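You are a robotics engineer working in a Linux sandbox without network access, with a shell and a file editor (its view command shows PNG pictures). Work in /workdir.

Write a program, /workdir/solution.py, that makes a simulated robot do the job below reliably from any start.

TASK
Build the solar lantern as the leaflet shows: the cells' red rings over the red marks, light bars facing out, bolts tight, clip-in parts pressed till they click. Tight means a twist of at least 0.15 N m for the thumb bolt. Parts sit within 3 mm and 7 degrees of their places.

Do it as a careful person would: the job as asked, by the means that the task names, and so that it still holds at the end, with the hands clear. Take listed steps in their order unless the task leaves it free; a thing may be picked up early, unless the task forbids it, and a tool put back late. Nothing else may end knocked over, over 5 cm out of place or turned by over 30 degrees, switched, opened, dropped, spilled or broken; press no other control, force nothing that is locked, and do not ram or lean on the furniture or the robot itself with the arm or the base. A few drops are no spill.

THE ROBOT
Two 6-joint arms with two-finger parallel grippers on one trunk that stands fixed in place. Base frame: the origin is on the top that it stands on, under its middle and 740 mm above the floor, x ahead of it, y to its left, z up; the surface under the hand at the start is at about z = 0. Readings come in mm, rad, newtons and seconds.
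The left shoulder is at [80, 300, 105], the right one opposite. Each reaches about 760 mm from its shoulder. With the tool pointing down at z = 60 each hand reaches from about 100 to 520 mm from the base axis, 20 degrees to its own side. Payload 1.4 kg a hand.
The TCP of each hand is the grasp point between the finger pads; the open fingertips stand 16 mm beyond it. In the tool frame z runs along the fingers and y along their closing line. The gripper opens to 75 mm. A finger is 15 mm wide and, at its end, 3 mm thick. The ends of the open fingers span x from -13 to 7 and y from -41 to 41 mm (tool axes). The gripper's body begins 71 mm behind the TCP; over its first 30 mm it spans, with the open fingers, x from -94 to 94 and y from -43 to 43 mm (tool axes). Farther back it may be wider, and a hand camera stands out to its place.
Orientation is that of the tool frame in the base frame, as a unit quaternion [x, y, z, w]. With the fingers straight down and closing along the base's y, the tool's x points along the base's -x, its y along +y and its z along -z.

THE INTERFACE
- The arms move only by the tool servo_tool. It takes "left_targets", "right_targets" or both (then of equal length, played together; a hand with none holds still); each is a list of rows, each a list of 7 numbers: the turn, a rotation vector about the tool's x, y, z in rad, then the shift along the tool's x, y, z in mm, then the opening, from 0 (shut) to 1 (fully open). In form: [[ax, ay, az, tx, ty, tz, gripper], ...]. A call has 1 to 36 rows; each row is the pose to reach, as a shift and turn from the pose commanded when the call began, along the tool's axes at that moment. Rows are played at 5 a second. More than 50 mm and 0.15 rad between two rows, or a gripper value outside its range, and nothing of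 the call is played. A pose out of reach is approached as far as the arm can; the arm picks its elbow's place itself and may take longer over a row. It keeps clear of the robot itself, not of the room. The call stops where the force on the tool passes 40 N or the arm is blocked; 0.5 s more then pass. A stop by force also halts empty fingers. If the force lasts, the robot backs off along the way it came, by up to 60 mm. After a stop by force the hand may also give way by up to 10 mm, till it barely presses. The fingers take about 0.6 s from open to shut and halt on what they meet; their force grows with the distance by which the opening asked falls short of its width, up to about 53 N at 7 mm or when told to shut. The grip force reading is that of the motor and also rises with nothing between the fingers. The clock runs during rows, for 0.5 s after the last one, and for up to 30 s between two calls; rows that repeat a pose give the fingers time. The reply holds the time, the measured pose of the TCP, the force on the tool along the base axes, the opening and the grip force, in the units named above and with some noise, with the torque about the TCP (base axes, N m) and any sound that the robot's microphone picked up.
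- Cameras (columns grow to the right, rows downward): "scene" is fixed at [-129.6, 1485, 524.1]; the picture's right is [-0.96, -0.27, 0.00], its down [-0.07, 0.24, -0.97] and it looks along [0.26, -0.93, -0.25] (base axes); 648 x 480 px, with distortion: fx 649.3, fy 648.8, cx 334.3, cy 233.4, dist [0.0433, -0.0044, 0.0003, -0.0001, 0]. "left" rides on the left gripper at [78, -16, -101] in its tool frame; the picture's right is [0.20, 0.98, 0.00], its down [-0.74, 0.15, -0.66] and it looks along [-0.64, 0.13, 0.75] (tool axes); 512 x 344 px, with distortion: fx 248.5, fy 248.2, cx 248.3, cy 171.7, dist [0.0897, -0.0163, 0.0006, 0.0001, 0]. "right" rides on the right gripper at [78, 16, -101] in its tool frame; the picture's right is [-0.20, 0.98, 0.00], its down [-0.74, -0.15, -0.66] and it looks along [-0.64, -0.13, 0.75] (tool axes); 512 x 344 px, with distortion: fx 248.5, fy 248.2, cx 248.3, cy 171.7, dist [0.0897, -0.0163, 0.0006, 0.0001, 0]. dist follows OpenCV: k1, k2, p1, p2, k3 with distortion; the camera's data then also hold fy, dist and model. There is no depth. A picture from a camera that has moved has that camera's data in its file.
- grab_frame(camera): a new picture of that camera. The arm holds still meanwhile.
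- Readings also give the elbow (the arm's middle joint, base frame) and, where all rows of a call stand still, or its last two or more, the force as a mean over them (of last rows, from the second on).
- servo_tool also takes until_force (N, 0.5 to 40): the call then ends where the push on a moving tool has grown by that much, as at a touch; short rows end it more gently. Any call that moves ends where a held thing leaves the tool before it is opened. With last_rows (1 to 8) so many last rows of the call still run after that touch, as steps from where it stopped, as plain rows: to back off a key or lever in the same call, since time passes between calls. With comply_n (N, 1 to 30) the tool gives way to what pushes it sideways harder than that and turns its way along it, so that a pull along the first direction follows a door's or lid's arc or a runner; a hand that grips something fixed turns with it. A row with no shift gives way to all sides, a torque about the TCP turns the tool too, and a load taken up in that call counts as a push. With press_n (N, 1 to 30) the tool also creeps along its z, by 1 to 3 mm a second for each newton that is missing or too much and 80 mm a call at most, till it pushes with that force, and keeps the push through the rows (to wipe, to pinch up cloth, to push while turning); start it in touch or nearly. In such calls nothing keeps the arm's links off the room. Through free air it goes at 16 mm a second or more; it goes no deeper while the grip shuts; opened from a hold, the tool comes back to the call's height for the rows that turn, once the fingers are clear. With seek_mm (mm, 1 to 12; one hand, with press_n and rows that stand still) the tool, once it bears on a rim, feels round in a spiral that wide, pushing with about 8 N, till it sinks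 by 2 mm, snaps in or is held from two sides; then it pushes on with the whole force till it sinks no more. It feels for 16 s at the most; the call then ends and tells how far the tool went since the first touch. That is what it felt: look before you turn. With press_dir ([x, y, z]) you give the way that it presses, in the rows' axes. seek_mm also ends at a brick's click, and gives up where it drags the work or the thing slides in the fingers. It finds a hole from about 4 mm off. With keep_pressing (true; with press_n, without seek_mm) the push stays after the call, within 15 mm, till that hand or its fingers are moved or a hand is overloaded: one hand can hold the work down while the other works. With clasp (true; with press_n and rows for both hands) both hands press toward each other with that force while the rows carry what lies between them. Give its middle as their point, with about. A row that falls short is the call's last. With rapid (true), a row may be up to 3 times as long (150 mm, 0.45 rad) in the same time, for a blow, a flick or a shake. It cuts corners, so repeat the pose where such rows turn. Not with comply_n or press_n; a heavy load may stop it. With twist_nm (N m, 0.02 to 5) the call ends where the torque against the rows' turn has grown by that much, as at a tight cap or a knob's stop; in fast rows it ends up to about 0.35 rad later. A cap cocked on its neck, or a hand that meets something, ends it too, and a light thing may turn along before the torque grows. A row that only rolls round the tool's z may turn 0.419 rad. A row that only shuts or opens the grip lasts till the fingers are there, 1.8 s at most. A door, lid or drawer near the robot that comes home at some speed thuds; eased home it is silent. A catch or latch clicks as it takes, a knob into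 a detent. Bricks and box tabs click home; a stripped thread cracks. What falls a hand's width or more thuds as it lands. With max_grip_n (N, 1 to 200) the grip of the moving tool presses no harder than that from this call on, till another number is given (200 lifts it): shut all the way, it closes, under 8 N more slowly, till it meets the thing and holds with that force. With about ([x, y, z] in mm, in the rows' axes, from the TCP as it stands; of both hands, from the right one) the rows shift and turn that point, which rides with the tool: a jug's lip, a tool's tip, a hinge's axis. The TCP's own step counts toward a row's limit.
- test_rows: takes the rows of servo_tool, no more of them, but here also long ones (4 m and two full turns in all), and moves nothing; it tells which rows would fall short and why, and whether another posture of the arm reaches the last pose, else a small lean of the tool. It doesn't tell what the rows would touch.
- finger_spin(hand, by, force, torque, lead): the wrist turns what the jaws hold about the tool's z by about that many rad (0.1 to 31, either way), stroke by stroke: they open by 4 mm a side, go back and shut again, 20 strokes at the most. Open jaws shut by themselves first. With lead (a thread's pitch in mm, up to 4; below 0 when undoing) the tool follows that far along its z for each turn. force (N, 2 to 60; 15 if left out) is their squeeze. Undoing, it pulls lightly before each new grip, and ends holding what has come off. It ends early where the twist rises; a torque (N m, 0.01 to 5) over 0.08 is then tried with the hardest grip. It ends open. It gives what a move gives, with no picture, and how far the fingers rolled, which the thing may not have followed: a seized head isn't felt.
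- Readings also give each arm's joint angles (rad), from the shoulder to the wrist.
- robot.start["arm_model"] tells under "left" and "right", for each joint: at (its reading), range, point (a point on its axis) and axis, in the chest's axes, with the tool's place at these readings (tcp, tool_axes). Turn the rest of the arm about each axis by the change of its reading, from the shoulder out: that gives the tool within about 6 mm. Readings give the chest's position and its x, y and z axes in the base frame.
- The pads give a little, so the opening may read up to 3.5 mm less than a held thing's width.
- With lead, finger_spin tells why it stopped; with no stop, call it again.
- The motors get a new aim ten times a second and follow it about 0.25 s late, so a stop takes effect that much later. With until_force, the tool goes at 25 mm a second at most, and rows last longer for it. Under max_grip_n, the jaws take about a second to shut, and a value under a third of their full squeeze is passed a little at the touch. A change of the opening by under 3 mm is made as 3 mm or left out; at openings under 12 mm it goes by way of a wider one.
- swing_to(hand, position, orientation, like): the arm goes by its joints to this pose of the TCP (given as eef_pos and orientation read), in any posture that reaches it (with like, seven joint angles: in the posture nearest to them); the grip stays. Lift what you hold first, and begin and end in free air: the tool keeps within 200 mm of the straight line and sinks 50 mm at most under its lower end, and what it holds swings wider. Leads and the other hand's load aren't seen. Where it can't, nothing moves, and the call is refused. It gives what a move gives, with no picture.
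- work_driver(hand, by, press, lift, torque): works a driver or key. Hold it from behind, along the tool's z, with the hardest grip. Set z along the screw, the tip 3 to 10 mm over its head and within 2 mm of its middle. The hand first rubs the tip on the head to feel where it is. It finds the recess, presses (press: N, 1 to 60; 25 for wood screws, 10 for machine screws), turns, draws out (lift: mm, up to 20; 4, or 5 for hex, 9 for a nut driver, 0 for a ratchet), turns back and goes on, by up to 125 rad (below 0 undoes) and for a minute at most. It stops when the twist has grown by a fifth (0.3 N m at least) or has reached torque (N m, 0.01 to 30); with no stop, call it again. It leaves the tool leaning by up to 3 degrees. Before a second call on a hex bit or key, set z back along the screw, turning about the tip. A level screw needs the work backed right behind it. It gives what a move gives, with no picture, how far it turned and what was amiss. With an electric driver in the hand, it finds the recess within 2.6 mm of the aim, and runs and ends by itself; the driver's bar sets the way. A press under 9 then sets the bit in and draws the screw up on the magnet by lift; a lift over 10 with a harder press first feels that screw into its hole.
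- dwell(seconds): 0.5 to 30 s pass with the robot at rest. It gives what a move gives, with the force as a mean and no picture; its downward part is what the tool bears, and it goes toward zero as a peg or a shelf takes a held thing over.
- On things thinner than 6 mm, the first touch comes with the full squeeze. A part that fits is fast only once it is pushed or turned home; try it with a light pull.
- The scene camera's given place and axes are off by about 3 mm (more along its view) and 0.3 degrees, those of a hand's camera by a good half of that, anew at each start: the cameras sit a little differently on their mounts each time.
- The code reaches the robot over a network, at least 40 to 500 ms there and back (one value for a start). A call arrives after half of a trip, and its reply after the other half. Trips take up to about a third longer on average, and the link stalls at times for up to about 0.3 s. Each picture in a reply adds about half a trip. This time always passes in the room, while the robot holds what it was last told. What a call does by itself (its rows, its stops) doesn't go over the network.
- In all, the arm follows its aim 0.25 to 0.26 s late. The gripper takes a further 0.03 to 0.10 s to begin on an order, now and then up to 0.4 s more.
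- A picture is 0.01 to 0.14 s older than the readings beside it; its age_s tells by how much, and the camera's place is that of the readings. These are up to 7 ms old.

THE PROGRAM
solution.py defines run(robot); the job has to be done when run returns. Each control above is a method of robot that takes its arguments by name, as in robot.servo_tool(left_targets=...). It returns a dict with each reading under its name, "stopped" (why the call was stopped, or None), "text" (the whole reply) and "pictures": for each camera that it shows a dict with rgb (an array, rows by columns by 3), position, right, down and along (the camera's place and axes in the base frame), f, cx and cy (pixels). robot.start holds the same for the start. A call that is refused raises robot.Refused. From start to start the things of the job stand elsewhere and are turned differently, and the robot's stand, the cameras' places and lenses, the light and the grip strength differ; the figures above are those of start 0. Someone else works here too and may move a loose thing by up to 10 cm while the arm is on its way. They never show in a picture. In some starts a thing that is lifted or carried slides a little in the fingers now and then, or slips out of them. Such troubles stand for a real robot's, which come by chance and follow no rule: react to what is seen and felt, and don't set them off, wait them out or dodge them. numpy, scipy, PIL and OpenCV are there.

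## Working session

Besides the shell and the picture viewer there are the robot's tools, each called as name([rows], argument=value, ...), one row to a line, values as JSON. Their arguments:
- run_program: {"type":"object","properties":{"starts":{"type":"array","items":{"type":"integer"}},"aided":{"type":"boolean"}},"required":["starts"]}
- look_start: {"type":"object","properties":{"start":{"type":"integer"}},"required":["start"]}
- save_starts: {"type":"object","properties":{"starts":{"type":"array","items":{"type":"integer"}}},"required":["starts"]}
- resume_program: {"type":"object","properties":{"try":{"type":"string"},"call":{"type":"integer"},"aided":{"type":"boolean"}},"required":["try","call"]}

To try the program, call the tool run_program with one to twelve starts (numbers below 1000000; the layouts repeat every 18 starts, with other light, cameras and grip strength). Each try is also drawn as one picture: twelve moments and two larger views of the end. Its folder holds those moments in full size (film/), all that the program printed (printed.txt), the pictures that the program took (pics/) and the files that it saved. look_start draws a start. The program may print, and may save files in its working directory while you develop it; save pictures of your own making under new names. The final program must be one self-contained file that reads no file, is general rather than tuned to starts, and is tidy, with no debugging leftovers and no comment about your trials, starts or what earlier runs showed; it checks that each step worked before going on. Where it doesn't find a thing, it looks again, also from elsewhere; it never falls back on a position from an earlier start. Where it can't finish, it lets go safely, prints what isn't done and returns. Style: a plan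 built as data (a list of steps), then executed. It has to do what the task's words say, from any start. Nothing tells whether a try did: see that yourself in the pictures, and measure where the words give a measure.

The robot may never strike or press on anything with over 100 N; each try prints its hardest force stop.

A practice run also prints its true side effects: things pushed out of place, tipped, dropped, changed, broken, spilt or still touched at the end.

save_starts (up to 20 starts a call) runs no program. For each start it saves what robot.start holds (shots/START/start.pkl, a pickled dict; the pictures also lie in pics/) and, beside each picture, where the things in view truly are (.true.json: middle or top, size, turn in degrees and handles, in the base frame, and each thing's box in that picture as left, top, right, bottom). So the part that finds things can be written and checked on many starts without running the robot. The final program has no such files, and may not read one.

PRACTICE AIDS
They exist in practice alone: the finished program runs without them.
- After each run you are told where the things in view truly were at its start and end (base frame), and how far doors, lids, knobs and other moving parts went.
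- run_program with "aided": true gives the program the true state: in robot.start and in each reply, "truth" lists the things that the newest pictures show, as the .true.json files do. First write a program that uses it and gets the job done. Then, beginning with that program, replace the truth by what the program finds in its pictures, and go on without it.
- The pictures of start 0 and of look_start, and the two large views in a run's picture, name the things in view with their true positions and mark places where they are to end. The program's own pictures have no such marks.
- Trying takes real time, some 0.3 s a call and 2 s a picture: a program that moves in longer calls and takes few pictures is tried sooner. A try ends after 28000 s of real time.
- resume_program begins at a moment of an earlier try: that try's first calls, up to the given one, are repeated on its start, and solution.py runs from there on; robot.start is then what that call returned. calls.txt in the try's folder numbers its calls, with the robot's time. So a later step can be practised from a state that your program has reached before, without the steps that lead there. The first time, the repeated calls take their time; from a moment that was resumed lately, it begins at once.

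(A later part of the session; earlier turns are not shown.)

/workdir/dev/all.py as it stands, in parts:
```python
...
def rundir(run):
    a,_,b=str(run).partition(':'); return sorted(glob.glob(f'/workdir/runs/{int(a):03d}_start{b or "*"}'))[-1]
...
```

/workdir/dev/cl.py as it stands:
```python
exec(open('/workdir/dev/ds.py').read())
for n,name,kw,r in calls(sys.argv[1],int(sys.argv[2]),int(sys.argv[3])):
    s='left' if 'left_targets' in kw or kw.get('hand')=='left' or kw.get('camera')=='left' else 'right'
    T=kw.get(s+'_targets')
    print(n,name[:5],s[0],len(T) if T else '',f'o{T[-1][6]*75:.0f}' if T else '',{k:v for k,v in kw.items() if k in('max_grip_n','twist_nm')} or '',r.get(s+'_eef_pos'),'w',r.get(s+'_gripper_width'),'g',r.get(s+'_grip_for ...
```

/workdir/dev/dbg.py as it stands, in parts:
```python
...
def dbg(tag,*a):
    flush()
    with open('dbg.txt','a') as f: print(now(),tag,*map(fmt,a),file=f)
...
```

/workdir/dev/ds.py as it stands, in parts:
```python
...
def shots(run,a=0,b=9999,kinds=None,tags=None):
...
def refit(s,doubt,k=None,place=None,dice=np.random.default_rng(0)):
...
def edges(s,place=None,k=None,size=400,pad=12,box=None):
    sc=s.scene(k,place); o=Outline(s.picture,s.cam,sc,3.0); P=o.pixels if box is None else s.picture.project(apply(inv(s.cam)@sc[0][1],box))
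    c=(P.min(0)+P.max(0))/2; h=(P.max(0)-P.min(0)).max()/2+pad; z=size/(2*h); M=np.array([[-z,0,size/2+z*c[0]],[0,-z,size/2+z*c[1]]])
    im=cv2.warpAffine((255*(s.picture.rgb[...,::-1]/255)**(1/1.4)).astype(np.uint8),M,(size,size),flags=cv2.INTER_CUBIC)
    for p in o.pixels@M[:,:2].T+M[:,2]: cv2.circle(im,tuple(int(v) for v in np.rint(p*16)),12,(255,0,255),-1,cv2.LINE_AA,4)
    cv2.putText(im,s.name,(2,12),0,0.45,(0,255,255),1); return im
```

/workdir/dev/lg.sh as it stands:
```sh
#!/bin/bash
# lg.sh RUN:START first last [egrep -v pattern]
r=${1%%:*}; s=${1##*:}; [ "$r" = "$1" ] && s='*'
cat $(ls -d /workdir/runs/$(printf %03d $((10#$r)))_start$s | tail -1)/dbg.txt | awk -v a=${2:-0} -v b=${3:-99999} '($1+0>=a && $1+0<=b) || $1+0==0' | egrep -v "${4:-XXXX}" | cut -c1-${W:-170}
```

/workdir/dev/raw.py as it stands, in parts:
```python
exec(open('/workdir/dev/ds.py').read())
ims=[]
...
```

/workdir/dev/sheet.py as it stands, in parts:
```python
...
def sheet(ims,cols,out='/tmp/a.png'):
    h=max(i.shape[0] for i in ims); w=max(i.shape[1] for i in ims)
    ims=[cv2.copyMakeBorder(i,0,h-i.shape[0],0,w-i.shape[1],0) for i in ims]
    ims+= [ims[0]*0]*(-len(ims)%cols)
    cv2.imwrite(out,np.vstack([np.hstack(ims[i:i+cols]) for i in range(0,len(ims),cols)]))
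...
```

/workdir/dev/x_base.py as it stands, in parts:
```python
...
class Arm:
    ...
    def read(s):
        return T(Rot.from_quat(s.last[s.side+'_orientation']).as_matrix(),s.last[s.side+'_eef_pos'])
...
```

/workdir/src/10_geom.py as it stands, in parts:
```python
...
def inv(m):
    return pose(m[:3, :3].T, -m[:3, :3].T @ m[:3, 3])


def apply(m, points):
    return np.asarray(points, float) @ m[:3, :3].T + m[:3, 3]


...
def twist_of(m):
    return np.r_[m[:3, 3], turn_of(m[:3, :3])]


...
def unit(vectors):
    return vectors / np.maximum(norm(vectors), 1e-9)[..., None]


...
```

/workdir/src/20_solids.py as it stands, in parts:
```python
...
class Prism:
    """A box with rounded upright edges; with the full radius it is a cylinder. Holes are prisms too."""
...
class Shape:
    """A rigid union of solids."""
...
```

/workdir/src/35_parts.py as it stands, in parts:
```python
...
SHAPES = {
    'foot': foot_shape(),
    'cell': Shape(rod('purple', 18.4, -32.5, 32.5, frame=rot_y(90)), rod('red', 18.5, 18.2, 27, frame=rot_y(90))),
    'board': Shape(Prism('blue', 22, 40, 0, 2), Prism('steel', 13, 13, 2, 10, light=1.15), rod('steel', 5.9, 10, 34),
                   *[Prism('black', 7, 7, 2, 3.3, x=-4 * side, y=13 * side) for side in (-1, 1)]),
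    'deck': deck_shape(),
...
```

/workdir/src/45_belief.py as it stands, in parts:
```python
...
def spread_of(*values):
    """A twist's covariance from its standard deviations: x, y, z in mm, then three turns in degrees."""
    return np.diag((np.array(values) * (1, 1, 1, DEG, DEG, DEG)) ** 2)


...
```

View /tmp/a.png

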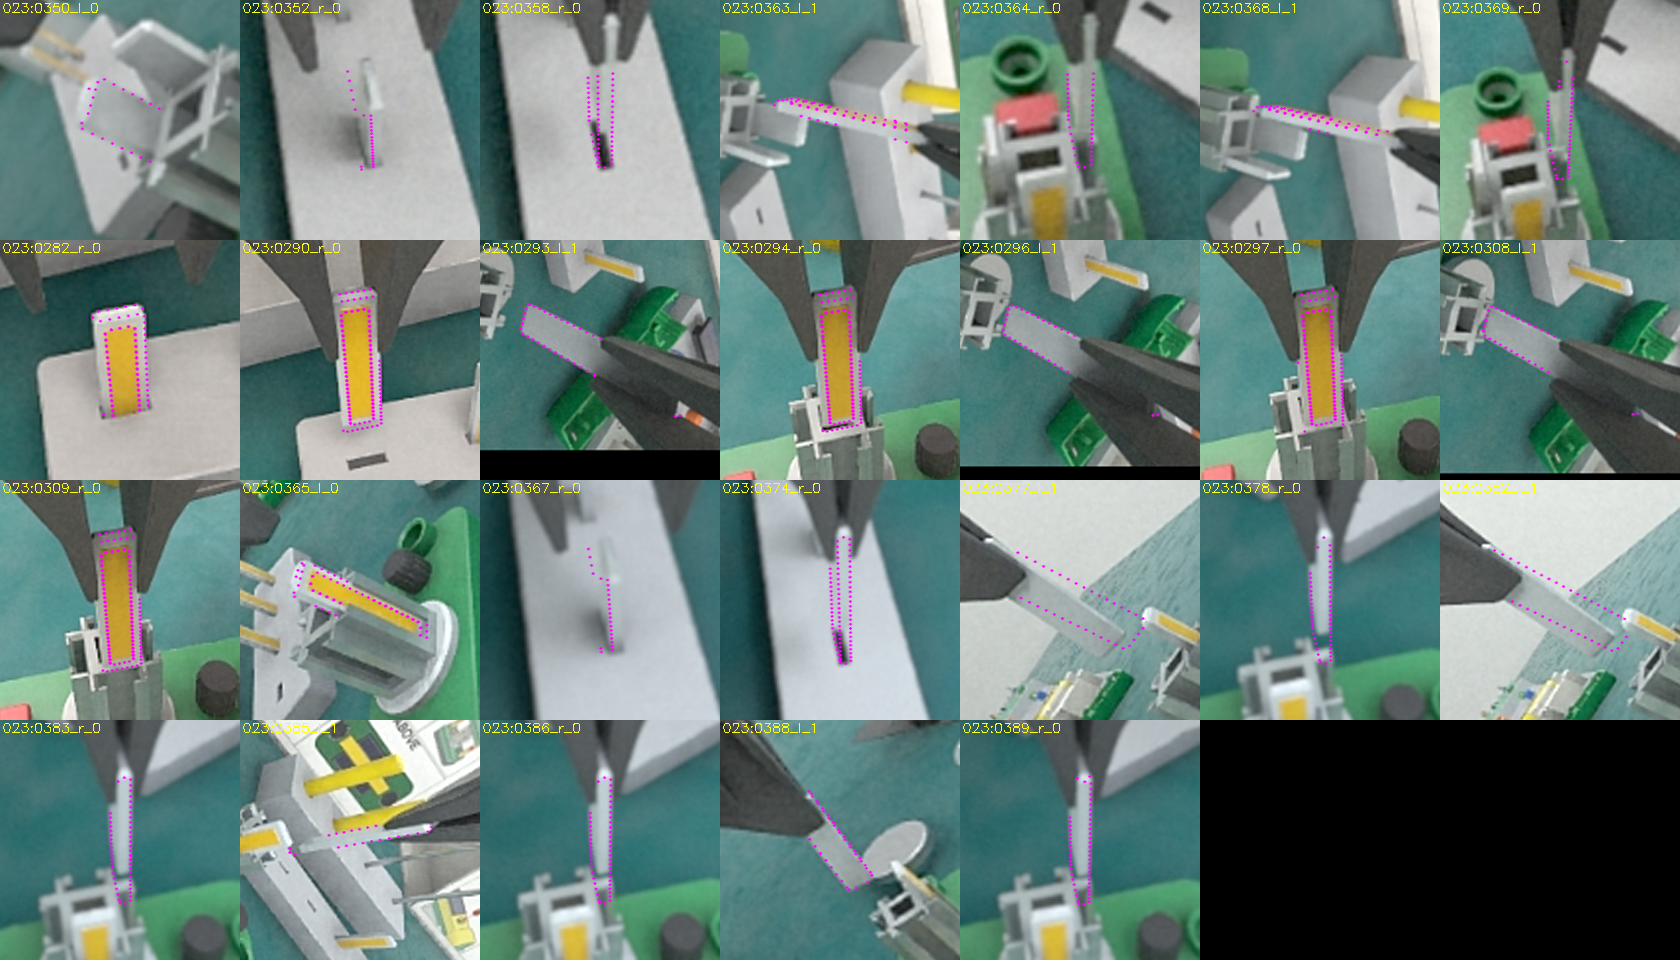

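```bash
cd /workdir && W=190 dev/lg.sh 23:1 340 360 ; W=190 dev/lg.sh 23:4 365 380; python3 - <<'E'
import sys; sys.argv=['x']
exec(open('/workdir/dev/ds.py').read())
ims=[]
for run,a,b in (('23:1',348,355),('23:4',366,382),('23:2',405,426),('23:10',313,318),('23:10',352,357),('23:10',385,390),('23:10',412,418)):
    for s in shots(run,a,b):
        ks=[i for i,t in enumerate(s.d['things']) if t[0]=='bar' and t[2]]
        if ks: 
            try: ims.append(edges(s,k=ks[0],size=240,pad=25))
            except Exception as e: pass
sheet(ims,7)
E
```

```text
341 peck [-0.3 -0. ] -> [-1.3 -0.5 28.6 0.3 0.4 -0.1] lowest 2.50
347 peck [0.3 -1.3] -> [0.5 2.1 1.6 0.4 -0. -0.2] lowest 2.50
347 release [0.5 2.1 1.6 0.4 -0. -0.2]
351 see r deck 0.74 [-1.2 -1.4 0. -0.1 -0. -0.2]; core 0.82; bar 0.76 [-3.5 -0.4 -6.1 0.6 -5.9 -1.3]
352 see l foot 0.68 [0.4 0.9 -0. -0. -0.  0.3]; deck 0.83; core 0.69; bar 0.60 [-0.5 -2.3 1.9 -2.1 2.3 5.2]
352 misfit [3.49 -3.10]  true [270.0, -101.0, 70.0] yaw -81.0 tilt 0 (belief [277.1 -101.1  65.7] -76) on foot [1.3 12. 70. ]
352 SETBACK the bar does not sit right
352 take bar right c6.3 w12 | lean 11 x0 o30 c1.1 | lean 12 x15 o24 c2.1 true [270.0, -101.0, 70.0] yaw -81.0 tilt 0 (belief [277.1 -101.1  65.7] -76) on foot [1.3 12. 70. ]
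354 see r foot 0.72 [1.3 -0.7 0.6 -0.1 -0.1 0.1]; bar 0.63 [3.9 1.7 2.2 -2.1 4.3 -1. ]
360 SETBACK the fingers missed the bar
360 STATE recover t=680 cpu=115
360 LOCATE bar [279.8 -103.6  67.5] true [271.0, -101.0, 70.0] yaw -82.0 tilt 0 (belief [279.8 -103.6  67.5] -77) on foot [1.1 11. 70. ]
367 see r bar 0.51 [-0.7 -0.3 -0.9 -0.6 -0.5 0.2]; deck 0.81 [1.6 0.7 0. -0.1 0. -0.2]; core 0.87
366 see l deck 0.83 [-1.2 -0.1 0.3 -0.  0.  0.1]; core 0.78; bar 0.52
370 peck [0.7 0.6] -> [1.4 2.8 1.5 0.2 -0.4 0. ] lowest 2.50
370 release [1.4 2.8 1.5 0.2 -0.4 0. ]
374 see r deck 0.84; core 0.89; bar 0.49 [0.5 -2.4 4.6 5.8 0.3 -0.8]
375 see l deck 0.84; core 0.82; bar 0.23
377 see r deck 0.70; core 0.85; bar 0.27
379 see l foot 0.70 [-1. -0.7 -0.3 -0.1 0. -0. ]; deck 0.59; core 0.76; bar 0.23
379 misfit [0.45 4.79]  true [307.0, -44.0, 70.0] yaw -81.0 tilt 0 (belief [319.9 -53.7 75. ] 10) on foot [-1.1 -12.  70. ]
379 SETBACK the bar does not sit right
379 take bar right c4.8 w3 | lean 13 x0 o21 c1.3 | lean 12 x7 o15 c1.9 true [307.0, -44.0, 70.0] yaw -81.0 tilt 0 (belief [319.9 -53.7 75. ] 10) on foot [-1.1 -12.  70. ]
```

View /tmp/a.png

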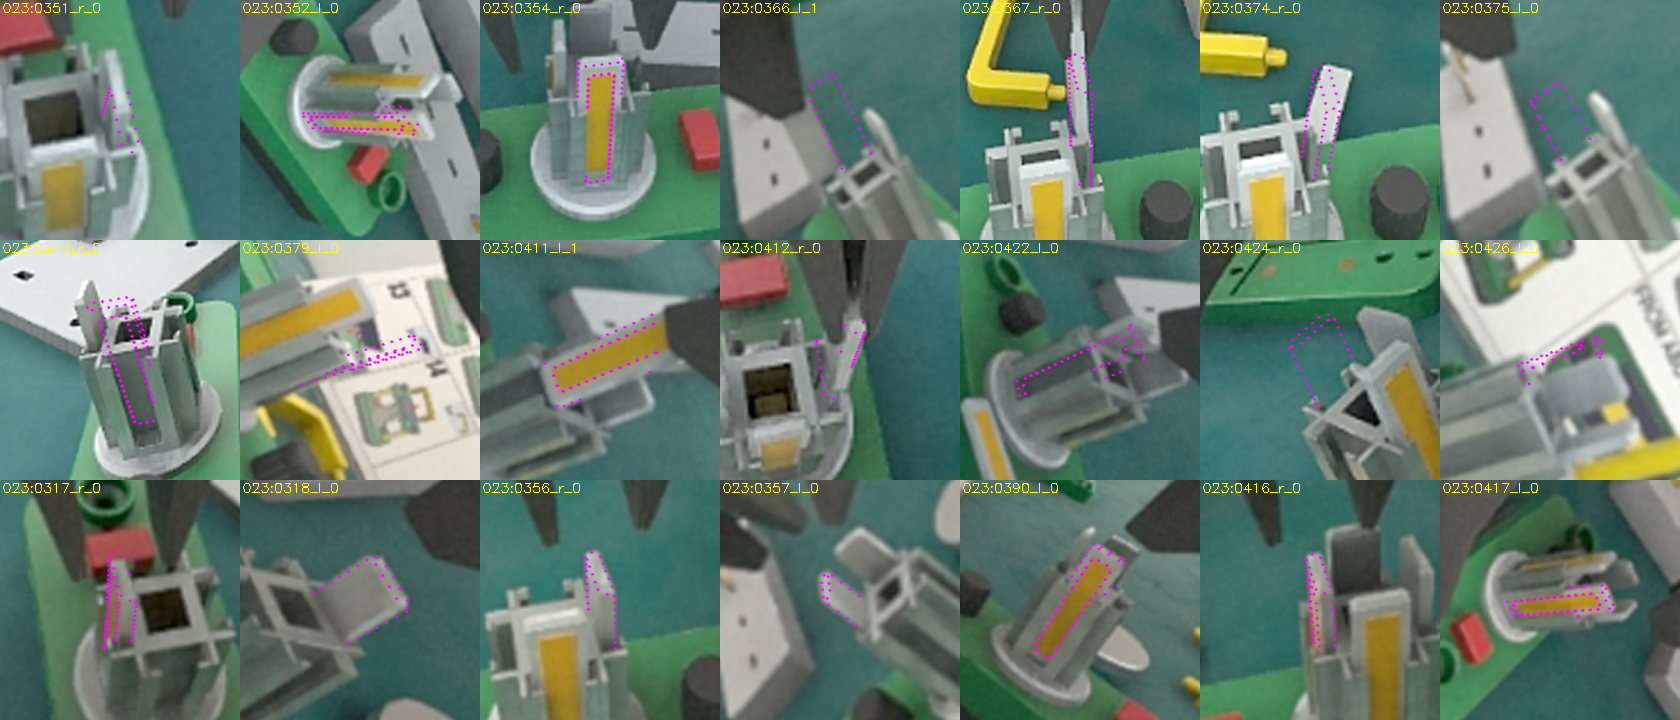

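```bash
cd /workdir && W=170 dev/lg.sh 23:4 331 366 ; python3 dev/cl.py 23:4 367 374;  W=170 dev/lg.sh 23:2 395 426; python3 dev/cl.py 23:2 412 421
```

```text
331 see l foot 0.70 [-0.1 -0.9 -0.  0.  0.  0.2]; deck 0.77; core 0.82; bar 0.62 [-0.3 0.8 -1.1 0.7 -1.6 -0.4]
331 misfit [0.37 -0.42]  true [307.0, -44.0, 70.0] yaw -80.0 tilt 0 (belief [305.9 -42.8 69.9] -77) on foot [-1.1 -12.  70. ]
331 STATE before light bar 2 t=602 cpu=90
331 take bar right c4.2 w3 | lean 12 x0 o21 c0.7 | lean 12 x7 o15 c1.9 true [368.0, -228.0, 29.0] yaw -90.0 tilt 0 (belief [369. -227.3  29. ] -90) on foot [190.7 16.1 29
333 see r bar rack 0.86 [1.1 -1.  0.9 -0. -0.1 0.6]; bar 0.49
341 see r bar 0.43 [-6.1 0.6 -6.7 0.9 8.  0.1]
341 held w 2.1 true [368.0, -229.0, 65.0] yaw -89.0 tilt 0 (belief [368.7 -222.1  58.5] -89) on foot [191.7 16.  65. ]
345 see r bar 0.52 [1.5 -0.1 -0.7 -0.1 -0.7 -0. ]; deck 0.83; core 0.86
344 see l foot 0.36; deck 0.78 [0.6 0.1 0.8 -0.1 -0.1 -0.1]; core 0.84; bar 0.52 [-6.7 0.6 -6.9 0.3 -2.8 -0.1]
346 SETBACK the bar does not lie in the fingers as planned
350 see r bar 0.54 [0.4 0.8 0.7 1.  0.7 -0.6]; deck 0.84 [1.1 0.2 -0.1 -0. -0. -0.2]; core 0.89
349 see l deck 0.82 [-1.8 -0.7 0.2 -0.1 0.1 0.1]; core 0.83; bar 0.57
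353 see r bar 0.52; deck 0.84 [-1. -0.4 -0. -0. -0.  0.3]; core 0.88
352 see l deck 0.83; core 0.82; bar 0.49 [0.5 -0.1 -3.  0.1 -3.9 0.2]
353 insert doubt 0.64
358 peck [0. 0.] -> [-1.1 -0.6 16.6 0. -0.3 0. ] lowest 2.50
361 peck [-0.2 0.5] -> [0.4 -0.4 16.7 0.2 -0.5 0.2] lowest 2.50
364 peck [0. -0.5] -> [-0.5 1.3 16.5 0.3 -0.5 0.4] lowest 2.50
366 see l deck 0.83 [-1.2 -0.1 0.3 -0.  0.  0.1]; core 0.78; bar 0.52
367 grab_ r    None w None g None None 
368 servo r 2 o0  [332.6, -49.8, 127.9] w 2.1 g 51.8 [-3.4, -2.3, -1.0] 
369 servo r 6 o0  [333.8, -49.6, 119.2] w 2.1 g 51.5 [1.5, 2.5, 0.9] 
370 servo r 6 o0  [332.3, -47.6, 109.9] w 2.1 g 51.7 [1.5, -0.2, 1.5] 
371 servo r 1 o0  [332.6, -47.9, 109.8] w 2.1 g 52.0 [-1.9, -1.9, -1.6] 
372 servo r 4 o15 {'max_grip_n': 200} [332.5, -47.7, 109.9] w 15.0 g 0.2 [-0.95, -1.55, -0.78] 
373 servo r 6 o15  [326.3, -48.1, 143.6] w 15.0 g 0.1 [-0.2, -0.2, -1.3] 
374 grab_ r    None w None g None None 
396 see r deck 0.81; core 0.68
395 see l foot 0.46 [-1.1 -0.9 0.1 -0.  0.1 -0.1]; deck 0.72; core 0.68; bar 0.70 [-2.4 0.4 2.6 0.6 0.3 0. ]
396 no view left
397 see r bar 0.55 [-1.2 0.4 -0.5 0.7 0.4 0.1]; deck 0.79; core 0.69
400 see r deck 0.76; core 0.77
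399 see l foot 0.45; deck 0.72; core 0.69 [-0.8 -0.3 0.3 0.1 0.1 0.1]; bar 0.65
400 insert doubt 0.59
403 peck [0. 0.] -> [-0. -1.7 33. -0.3 0.3 -0. ] lowest 2.50
406 peck [-0.5 0.1] -> [-0.6 -2.3 34.2 -1.2 0.2 0.1] lowest 2.50
409 peck [-0.4 -1.3] -> [-0.9 -0.3 34. -0.7 0.1 -0.2] lowest 2.50
412 see r bar 0.58; deck 0.76 [0.4 -0.8 -0.2 0.1 0.  0.1]; core 0.73
411 see l foot 0.59; deck 0.71; core 0.68; bar 0.65
417 peck [0. 0.1] -> [-0.8 -2.5 2.1 -0.4 -0. -0.2] lowest 2.50
417 release [-0.8 -2.5 2.1 -0.4 -0. -0.2]
421 see r deck 0.74; core 0.74
422 see l foot 0.49; deck 0.61; core 0.62; bar 0.16
424 see r foot 0.72; deck 0.66; core 0.81; bar 0.13
426 see l foot 0.78 [-1.5 0.3 -1.  0.1 0.  0. ]; deck 0.62 [-0.4 -0.3 1.2 0.1 -0.2 -0.2]; core 0.77; bar 0.20
426 SETBACK the bar is not in its place
426 STATE recover t=693 cpu=114
426 LOCATE bar [346.9 30.5 70.5] true [348.0, 20.0, 70.0] yaw -19.0 tilt 0 (belief [346.9 30.5 70.5] 159) on foot [-0.5 -10.8 70. ]
412 grab_ r    None w None g None None 
413 servo r 2 o0  [345.0, 48.6, 138.6] w 2.0 g 51.4 [1.1, 4.9, 2.3] 
414 servo r 6 o0  [343.6, 50.1, 131.9] w 2.0 g 51.0 [2.4, 3.9, 1.0] 
415 servo r 6 o0  [344.7, 48.9, 126.5] w 2.0 g 50.7 [1.1, 2.4, 1.0] 
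416 servo r 6 o0  [343.2, 50.5, 117.0] w 2.0 g 51.8 [-0.8, -1.2, 0.4] 
417 servo r 7 o0  [345.0, 50.0, 105.6] w 2.0 g 51.2 [-1.1, -0.7, 0.1] 
418 servo r 1 o0  [345.1, 50.2, 105.7] w 2.0 g 51.2 [-0.8, -3.5, -1.6] 
419 servo r 4 o15 {'max_grip_n': 200} [345.0, 50.3, 105.8] w 14.9 g 0.0 [0.35, 1.29, 0.54] 
420 servo r 5 o15  [337.7, 51.2, 131.0] w 14.9 g 0.1 [0.0, -0.5, -1.2] 
421 grab_ r    None w None g None None 
```

```bash
cd /workdir && for s in 1 2 3 4 5 6 7 10; do echo "== $s"; grep -B4 -A3 -E "SETBACK (no way|the (stopper|deck|cell|knob|core|globe|disc|pillar|roof|bolt|handle))" runs/023_start$s/dbg.txt | cut -c1-150; done; grep -c "NO TRAVEL" runs/023_start*/dbg.txt | tr '\n' ' '; grep -c "no view" runs/023_start*/dbg.txt | tr '\n' ' '
```

```text
== 1
143 STATE before port stopper t=398 cpu=63
143 relay stopper
143 take stopper left c5.8 w20 | lean 0 x0 o38 c1.2 | lean 0 x0 o32 c1.1 no truth
143 NO TRAVEL left
143 SETBACK no way to the stopper
143 relay stopper
143 take stopper right c6.6 w20 | lean 12 x0 o38 c1.1 | lean 12 x0 o32 c1.1 no truth
146 see r stopper 0.53 [-0.9 -1.6 2.9 0.5 -0.2 -0. ]
== 2
192 see l stopper 0.91 [0.9 -0. -1.1 0. -0.9 -0.1]
198 see l stopper 0.47 [6.8 -0.6 0.3 -0. -0.1 -1.6]
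198 take stopper left c5.3 w20 | lean 0 x0 o38 c0.6 | lean 0 x0 o32 c1.2 true [408.0, 344.0, 6.0] yaw -91.0 tilt 90 (belief [403.8 333.1  7. ] 89) on 
200 see l stopper 0.36
200 SETBACK the stopper is not where it was
200 STATE recover t=456 cpu=76
200 LOCATE stopper [403.8 333.1  7. ] true [408.0, 344.0, 6.0] yaw -91.0 tilt 90 (belief [403.8 333.1  7. ] 89) on foot [-49.3 315.1  6. ]
202 find stopper True true [408.0, 344.0, 6.0] yaw -91.0 tilt 90 (belief [404.9 335.6  6. ] -25) on foot [-49.3 315.1  6. ]
== 3
== 4
126 STATE before deck t=358 cpu=59
126 take deck left c3.4 w56 | lean 6 x0 o74 c1.0 | lean 6 x0 o68 c0.7 true [428.0, 118.0, 20.0] yaw -92.0 tilt 0 (belief [424.7 122.6 19.5] 89) on foo
129 see l deck 0.57 [0.7 -1.9 -0.4 -0.1 -0.3 0.2]
129 lead deck 0.18 True 
129 SETBACK the deck lies the other way round
129 take deck left c3.2 w56 | lean 6 x0 o74 c0.8 | lean 6 x0 o68 c0.7 true [428.0, 118.0, 20.0] yaw -92.0 tilt 0 (belief [425.9 122.7 19.5] -91) on fo
131 see l deck 0.73 [1.7 0.1 -0.3 -0.2 -0.2 -0.5]
139 see l deck 0.72
== 5
== 6
204 held w 18.7 no truth
204 lay down right c7.7 w20 | lean 36 x0 o38 c2.0 | lean 49 x0 o32 c1.9 [286.8 261.  20. ]
207 see r stopper 0.71
213 see r stopper 0.36
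213 SETBACK the stopper is not where it was
213 STATE recover t=485 cpu=85
213 LOCATE stopper [293. 271.8  7. ] no truth
213 no view left
== 7
89 see l cell 0.73
95 see l cell 0.69 [0.6 2.4 0.4 -0.  0. -0.2]
95 take cell left c6.1 w65 | lean 0 x0 o75 c0.9 | lean 0 x1 o75 c2.0 true [177.0, -86.0, 9.0] yaw -61.0 tilt 11 (belief [179.7 -88.5  9.2] -60) on foo
95 NO TRAVEL left
95 SETBACK no way to the cell
95 take cell right c6.1 w65 | lean 0 x0 o75 c0.9 | lean 0 x1 o75 c2.1 true [177.0, -86.0, 9.0] yaw -61.0 tilt 11 (belief [179.7 -88.5  9.2] -60) on fo
98 see r cell 0.76 [-1. -0.7 0.8 -0.  0.1 0.1]
106 see r cell 0.79
== 10
runs/023_start1/dbg.txt:1 runs/023_start10/dbg.txt:1 runs/023_start2/dbg.txt:1 runs/023_start3/dbg.txt:0 runs/023_start4/dbg.txt:0 runs/023_start5/dbg.txt:0 runs/023_start6/dbg.txt:0 runs/023_start7/dbg.txt:1 runs/023_start8/dbg.txt:1 runs/023_start9/dbg.txt:0 runs/023_start1/dbg.txt:0 runs/023_start10/dbg.txt:2 runs/023_start2/dbg.txt:1 runs/023_start3/dbg.txt:0 runs/023_start4/dbg.txt:0 runs/023_start5/dbg.txt:3 runs/023_start6/dbg.txt:1 runs/023_start7/dbg.txt:1 runs/023_start8/dbg.txt:1 runs/023_start9/dbg.txt:0 
```

```bash
cd /workdir && W=170 dev/lg.sh 23:2 183 215 'find'; W=170 dev/lg.sh 23:6 204 235; for s in 1 3 4 5 7 10; do grep "lay down" runs/023_start$s/dbg.txt | cut -c1-100| sed "s/^/$s: /"; done; python3 dev/cl.py 23:2 192 198
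```

```text
190 see l stopper 0.73 [-1.4 -0.1 -0.9 0.1 1.1 -0.3]
190 held w 18.8 true [269.0, 85.0, 30.0] yaw 174.0 tilt 90 (belief [263.8 81.8 29.9] -12) on foot [-96.4 25.  30. ]
190 lay down left c12.2 w20 | lean 42 x0 o38 c2.8 | lean 39 x0 o32 c5.6 [404. 322.1 22. ]
192 see l stopper 0.91 [0.9 -0. -1.1 0. -0.9 -0.1]
198 see l stopper 0.47 [6.8 -0.6 0.3 -0. -0.1 -1.6]
198 take stopper left c5.3 w20 | lean 0 x0 o38 c0.6 | lean 0 x0 o32 c1.2 true [408.0, 344.0, 6.0] yaw -91.0 tilt 90 (belief [403.8 333.1  7. ] 89) on foot [-49.3 315.1  6
200 see l stopper 0.36
200 SETBACK the stopper is not where it was
200 STATE recover t=456 cpu=76
200 LOCATE stopper [403.8 333.1  7. ] true [408.0, 344.0, 6.0] yaw -91.0 tilt 90 (belief [403.8 333.1  7. ] 89) on foot [-49.3 315.1  6. ]
202 relay stopper
202 take stopper left c5.8 w20 | lean 0 x0 o38 c1.2 | lean 0 x0 o32 c1.1 true [408.0, 344.0, 6.0] yaw -91.0 tilt 90 (belief [404.9 335.6  6. ] -25) on foot [-49.3 315.1  
204 see l stopper 0.74 [-0.2 0.1 -1.4 -0.5 0.1 -0. ]
212 see l stopper 0.45 [0.6 0.  0.5 -0.2 1.6 0.1]
212 held w 18.8 true [409.0, 344.0, 27.0] yaw -54.0 tilt 90 (belief [404.5 336.  26.4] -96) on foot [-48.3 315.5 27. ]
212 lay down left c5.8 w20 | lean 0 x0 o38 c1.2 | lean 0 x0 o32 c1.1 [455.4 278.9 19.5]
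214 see l stopper 0.56
204 see r stopper 0.71 [-0.8 -0.4 -2.2 -0.5 1.5 -0.4]
204 held w 18.7 no truth
204 lay down right c7.7 w20 | lean 36 x0 o38 c2.0 | lean 49 x0 o32 c1.9 [286.8 261.  20. ]
207 see r stopper 0.71
213 see r stopper 0.36
213 SETBACK the stopper is not where it was
213 STATE recover t=485 cpu=85
213 LOCATE stopper [293. 271.8  7. ] no truth
213 no view left
215 find stopper True no truth
215 take stopper left c5.3 w20 | lean 0 x0 o38 c0.6 | lean 0 x0 o32 c1.2 no truth
218 see l stopper 0.85 [-0.8 3.6 -1.1 0.1 0.  0.7]
226 see l stopper 0.86 [1.1 0.  0.4 0. -1. -0. ]
226 held w 19.0 no truth
230 see l stopper 0.87; deck 0.81
229 see r foot 0.72 [-0.4 1.4 0.9 0.1 0.  0.1]; deck 0.74 [0.9 -0.6 -0.1 0.2 -0.1 -0.2]; stopper 0.70 [-1.2 -0.9 2.5 -0.8 -0.4 -0.1]
233 see l stopper 0.84; deck 0.79 [-1.7 1.1 0.4 0. -0.  0.1]
232 see r foot 0.79 [1. -1.1 -0.3 0.1 -0.1 -0.1]; deck 0.69
233 insert doubt 0.68
1: 153 lay down right c6.6 w20 | lean 12 x0 o38 c1.1 | lean 12 x0 o32 c1.1 [233. -336.2  20.7]
1: 171 lay down right c9.6 w20 | lean 36 x0 o38 c2.1 | lean 45 x0 o32 c3.7 [396.2 34.5 20.9]
1: 415 lay down right c0.4 w3 | - | lean 12 x0 o15 c0.4 [288.1 -269.7  94.8]
3: 44 lay down right c3.8 w56 | lean 0 x0 o74 c1.0 | lean 0 x0 o68 c0.9 [290. -44.  20.5]
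3: 176 lay down left c6.5 w20 | lean 12 x0 o38 c1.1 | lean 12 x0 o32 c1.3 [189.8 -201.3  20.7]
3: 194 lay down left c7.7 w20 | lean 36 x0 o38 c2.0 | lean 49 x0 o32 c1.9 [454.8 261.  20. ]
3: 378 lay down right c0.4 w3 | - | lean 5 x0 o15 c0.4 [235.8 -208.7  59.6]
4: 42 lay down right c3.9 w56 | lean 0 x0 o74 c1.0 | lean 0 x0 o68 c0.9 [318. -44.  20.5]
4: 170 lay down left c5.8 w20 | lean 0 x0 o38 c1.2 | lean 0 x0 o32 c1.1 [456.3 260.7 19.5]
4: 189 lay down left c7.6 w20 | lean 36 x0 o38 c1.9 | lean 49 x0 o32 c1.9 [454.8 261.  20. ]
5: 45 lay down left c4.0 w56 | lean 0 x0 o74 c1.1 | lean 0 x0 o68 c0.9 [234. -44.  20.5]
5: 89 lay down left c4.0 w65 | lean 0 x0 o75 c1.0 | lean 0 x0 o75 c0.6 [180. 450.  26.2]
5: 190 lay down left c7.6 w20 | lean 36 x0 o38 c1.9 | lean 49 x0 o32 c1.9 [283. 144.8 20. ]
7: 44 lay down left c4.0 w56 | lean 6 x0 o74 c1.1 | lean 6 x0 o68 c1.0 [288.7 23.5 20.4]
7: 86 lay down left c4.0 w65 | lean 0 x0 o75 c1.0 | lean 0 x0 o75 c0.5 [180. -90.  26.2]
10: 45 lay down left c3.9 w56 | lean 0 x0 o74 c1.0 | lean 0 x0 o68 c0.9 [318.  24.  20.5]
10: 173 lay down left c7.7 w20 | lean 0 x0 o38 c3.2 | lean 0 x0 o32 c1.1 [294.7 380.4 19.5]
10: 189 lay down left c7.6 w20 | lean 36 x0 o38 c1.9 | lean 49 x0 o32 c1.9 [398.8 321.  20. ]
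192 grab_ l    None w None g None None 
193 servo l 5 o0  [413.6, 326.8, 26.5] w 18.8 g 51.1 [0.0, -0.9, 0.7] 
194 servo l 5 o0  [412.4, 326.6, 21.8] w 18.8 g 50.9 [-0.3, 0.8, 1.3] 
195 servo l 1 o0  [412.5, 325.9, 22.2] w 18.8 g 50.9 [2.1, -0.7, 1.1] 
196 servo l 4 o32 {'max_grip_n': 200} [412.5, 326.1, 22.0] w 32.0 g 0.0 [1.05, -0.36, 0.8] 
197 servo l 5 o32  [411.8, 310.8, 38.1] w 32.0 g 0.1 [-0.1, -0.2, -2.0] 
198 grab_ l    None w None g None None 
```

```bash
cd /workdir && for s in 1 2 3 4 5 6 8 10; do awk -v s=$s '/STATE before port stopper/{f=1} /STATE before lamp core/{f=0} f && /peck|push|STATE before dimmer knob|clicked/{printf "%s", (/STATE/ ? "\n   knob:" : /clicked/ ? " CLICK" : /push/ ? " push" $3 : " " substr($0,index($0,"->")+3,15))} END{print ""}' runs/023_start$s/dbg.txt; done;  for s in 1 2 3 4 5 6 10; do awk '/STATE before port stopper/{f=1} /STATE before dimmer knob/{f=0} f && /see/ && /deck/ && /stopper [0-9.]* \[/{print FILENAME, $1,$3, substr($0,index($0,"stopper"),50)}' runs/023_start$s/dbg.txt; done
```

```text
 [0.1 -0.1 2.2 - push22 CLICK
   knob: [-0.1 0.7 1.8 0 push22 CLICK
 [0.6 0.9 1.5 0. push22 CLICK
   knob: [0.8 0.2 0.9 0. push22 CLICK
 [0.  0.1 1.6 0. push22 CLICK
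   knob: [-0.3 0.1 2. -0 push22 CLICK
 [0.2 1.1 3.  0. push22 push28 push22
   knob: [0.3 1.4 6.8 0. [0.3 1.1 6.6 0. [-0.1 0.4 0.4 0 push22 CLICK
 [0.8 -0.3 5.3 - [-0.7 0.5 5.4 - [-2.3 0.5 1.  0 push22 CLICK
   knob: [-0.1 -0.1 2.1  push22 CLICK
 [-0.1 0.5 5.5 0 [-0.8 0.1 5.4 0 [-0.5 -1.  5.7  [1.5 -0.3 2. -0 push22 push28 push22 push26
   knob: [0.5 -2.  1.5 - push22 CLICK
 [-0.3 -1.2 2.7  push22 push28 push22
 [1.1 0.5 2.1 0. push22 push28 CLICK
   knob: [-0.4 0.7 2.8 - push22 CLICK
runs/023_start1/dbg.txt 192 l stopper 0.49 [0.8 0.1 1.5 0. 0.3 0. ]
runs/023_start2/dbg.txt 249 r stopper 0.84 [-1.8 0.8 2.4 0.8 0.1 -0.4]
runs/023_start3/dbg.txt 215 r stopper 0.70 [-2.5 -0.6 2.9 -0.5 0.9 -0.1]
runs/023_start4/dbg.txt 214 r stopper 0.51 [3.1 -1.8 3.8 -0.9 -2.8 -0.5]
runs/023_start4/dbg.txt 218 l stopper 0.71 [-4.3 -0. -1.4 0.  1.3 -0.1]; foot 0.
runs/023_start4/dbg.txt 232 l stopper 0.88 [0.7 0.3 0.9 -0.1 0.6 1.1]
runs/023_start4/dbg.txt 233 r stopper 0.76 [-0.5 0.1 1.3 1.3 -2.3 0.9]
runs/023_start5/dbg.txt 209 r stopper 0.67 [-1.2 -0.8 2.6 -0.1 0.  0.7]
runs/023_start5/dbg.txt 212 r stopper 0.47 [-3.1 -0.  0.2 0.3 0.6 -0.5]
runs/023_start6/dbg.txt 229 r stopper 0.70 [-1.2 -0.9 2.5 -0.8 -0.4 -0.1]
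runs/023_start6/dbg.txt 244 r stopper 0.67 [-0.2 -0.3 -0.9 -0.2 -0.7 -0.1]
runs/023_start6/dbg.txt 255 l stopper 0.89 [1.4 0.7 -0.8 -1.6 2.4 -0.4]
runs/023_start6/dbg.txt 256 r stopper 0.78 [-1. -0.4 1.6 1.1 -1.2 0.7]
runs/023_start6/dbg.txt 270 r stopper 0.77 [-0.2 0.4 -0.2 -0.5 -1.9 0.5]
runs/023_start10/dbg.txt 214 r stopper 0.78 [-3. -0.9 3.6 -0.8 0.7 -0.1]
```

```bash
cd /workdir && cat > /tmp/t2.py <<'E'
import sys; sys.argv=['x']
exec(open('/workdir/dev/ds.py').read())
S=[]
for s in (1,2,3,4,5,6,10):
    L=open(rundir(f'23:{s}')+'/dbg.txt').read().split('\n')
    a=next(int(l.split()[0]) for l in L if 'before port stopper' in l); b=next(int(l.split()[0]) for l in L if 'before dimmer knob' in l)
    ins=[int(l.split()[0]) for l in L if ' insert ' in l and a<int(l.split()[0])<b][0]
    for x in shots(f'23:{s}',ins-1,ins):
        ks=[i for i,t in enumerate(x.d['things']) if t[0]=='stopper' and t[2]]
        if ks: S.append((x,ks[0]))
def model(dx,dy,dz,r=0): return Shape(Prism('red', 12-dx, 20-dy, 5.8+dz/2, 14-dz/2,r), Prism('red', 5.6, 12.8, 0, 5.8+dz/2))
for m in ((0,0,0),(.4,.2,.4),(.8,.4,.4),(.8,.4,.8),(0,0,.8),(0.5,0.2,0.5,1.2)):
    SHAPES['stopper']=model(*m); out=[]
    for x,k in S:
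        p=x.d['things'][k][1]; ray=unit(apply(inv(p),x.cam[:3,3])-(0,0,8)); D=spread_of(.5,.5,.5,.5,.5,.5); D[:3,:3]+=16*np.outer(ray,ray)
        f,l,_=refit(x,D/4,k)
        if f: out.append(f"{x.name[-3:-2] if x.name[-1]=='0' else 'H'}{twist_of(inv(p)@f.place)[:3]@ray:5.1f}")
    print(m,' '.join(out))
sheet([edges(x,k=k,size=240) for x,k in S],7)
E
python3 /tmp/t2.py
```

```text
(0, 0, 0) H  2.4 r -1.5 H  0.3 l -4.2 l -4.0 l -3.3 H  0.8 l  0.3 l -2.1 l -7.6
(0.4, 0.2, 0.4) H -6.0 r -0.7 H  3.0 l -0.5 l -0.4 l  0.2 H  1.6 l  2.2 l  0.9 l -2.0
(0.8, 0.4, 0.4) H -2.3 r -0.3 H  7.1 l  1.0 l  0.4 l  4.6 H  2.3 l  3.4 l  3.4 l -1.3
(0.8, 0.4, 0.8) H -5.1 r -0.2 H  7.2 l  1.3 l  3.5 l  6.6 H  5.8 l  3.9 l  4.2 l  1.0
(0, 0, 0.8) H -6.6 r -1.1 H  5.8 l -1.9 l -2.2 l -0.3 H  0.8 l  0.9 l -1.6 l -4.8
(0.5, 0.2, 0.5, 1.2) H -7.0 r -0.3 H  5.3 l -0.2 l -0.4 l  2.9 H 10.5 l  2.0 l  2.1 l -3.2
```

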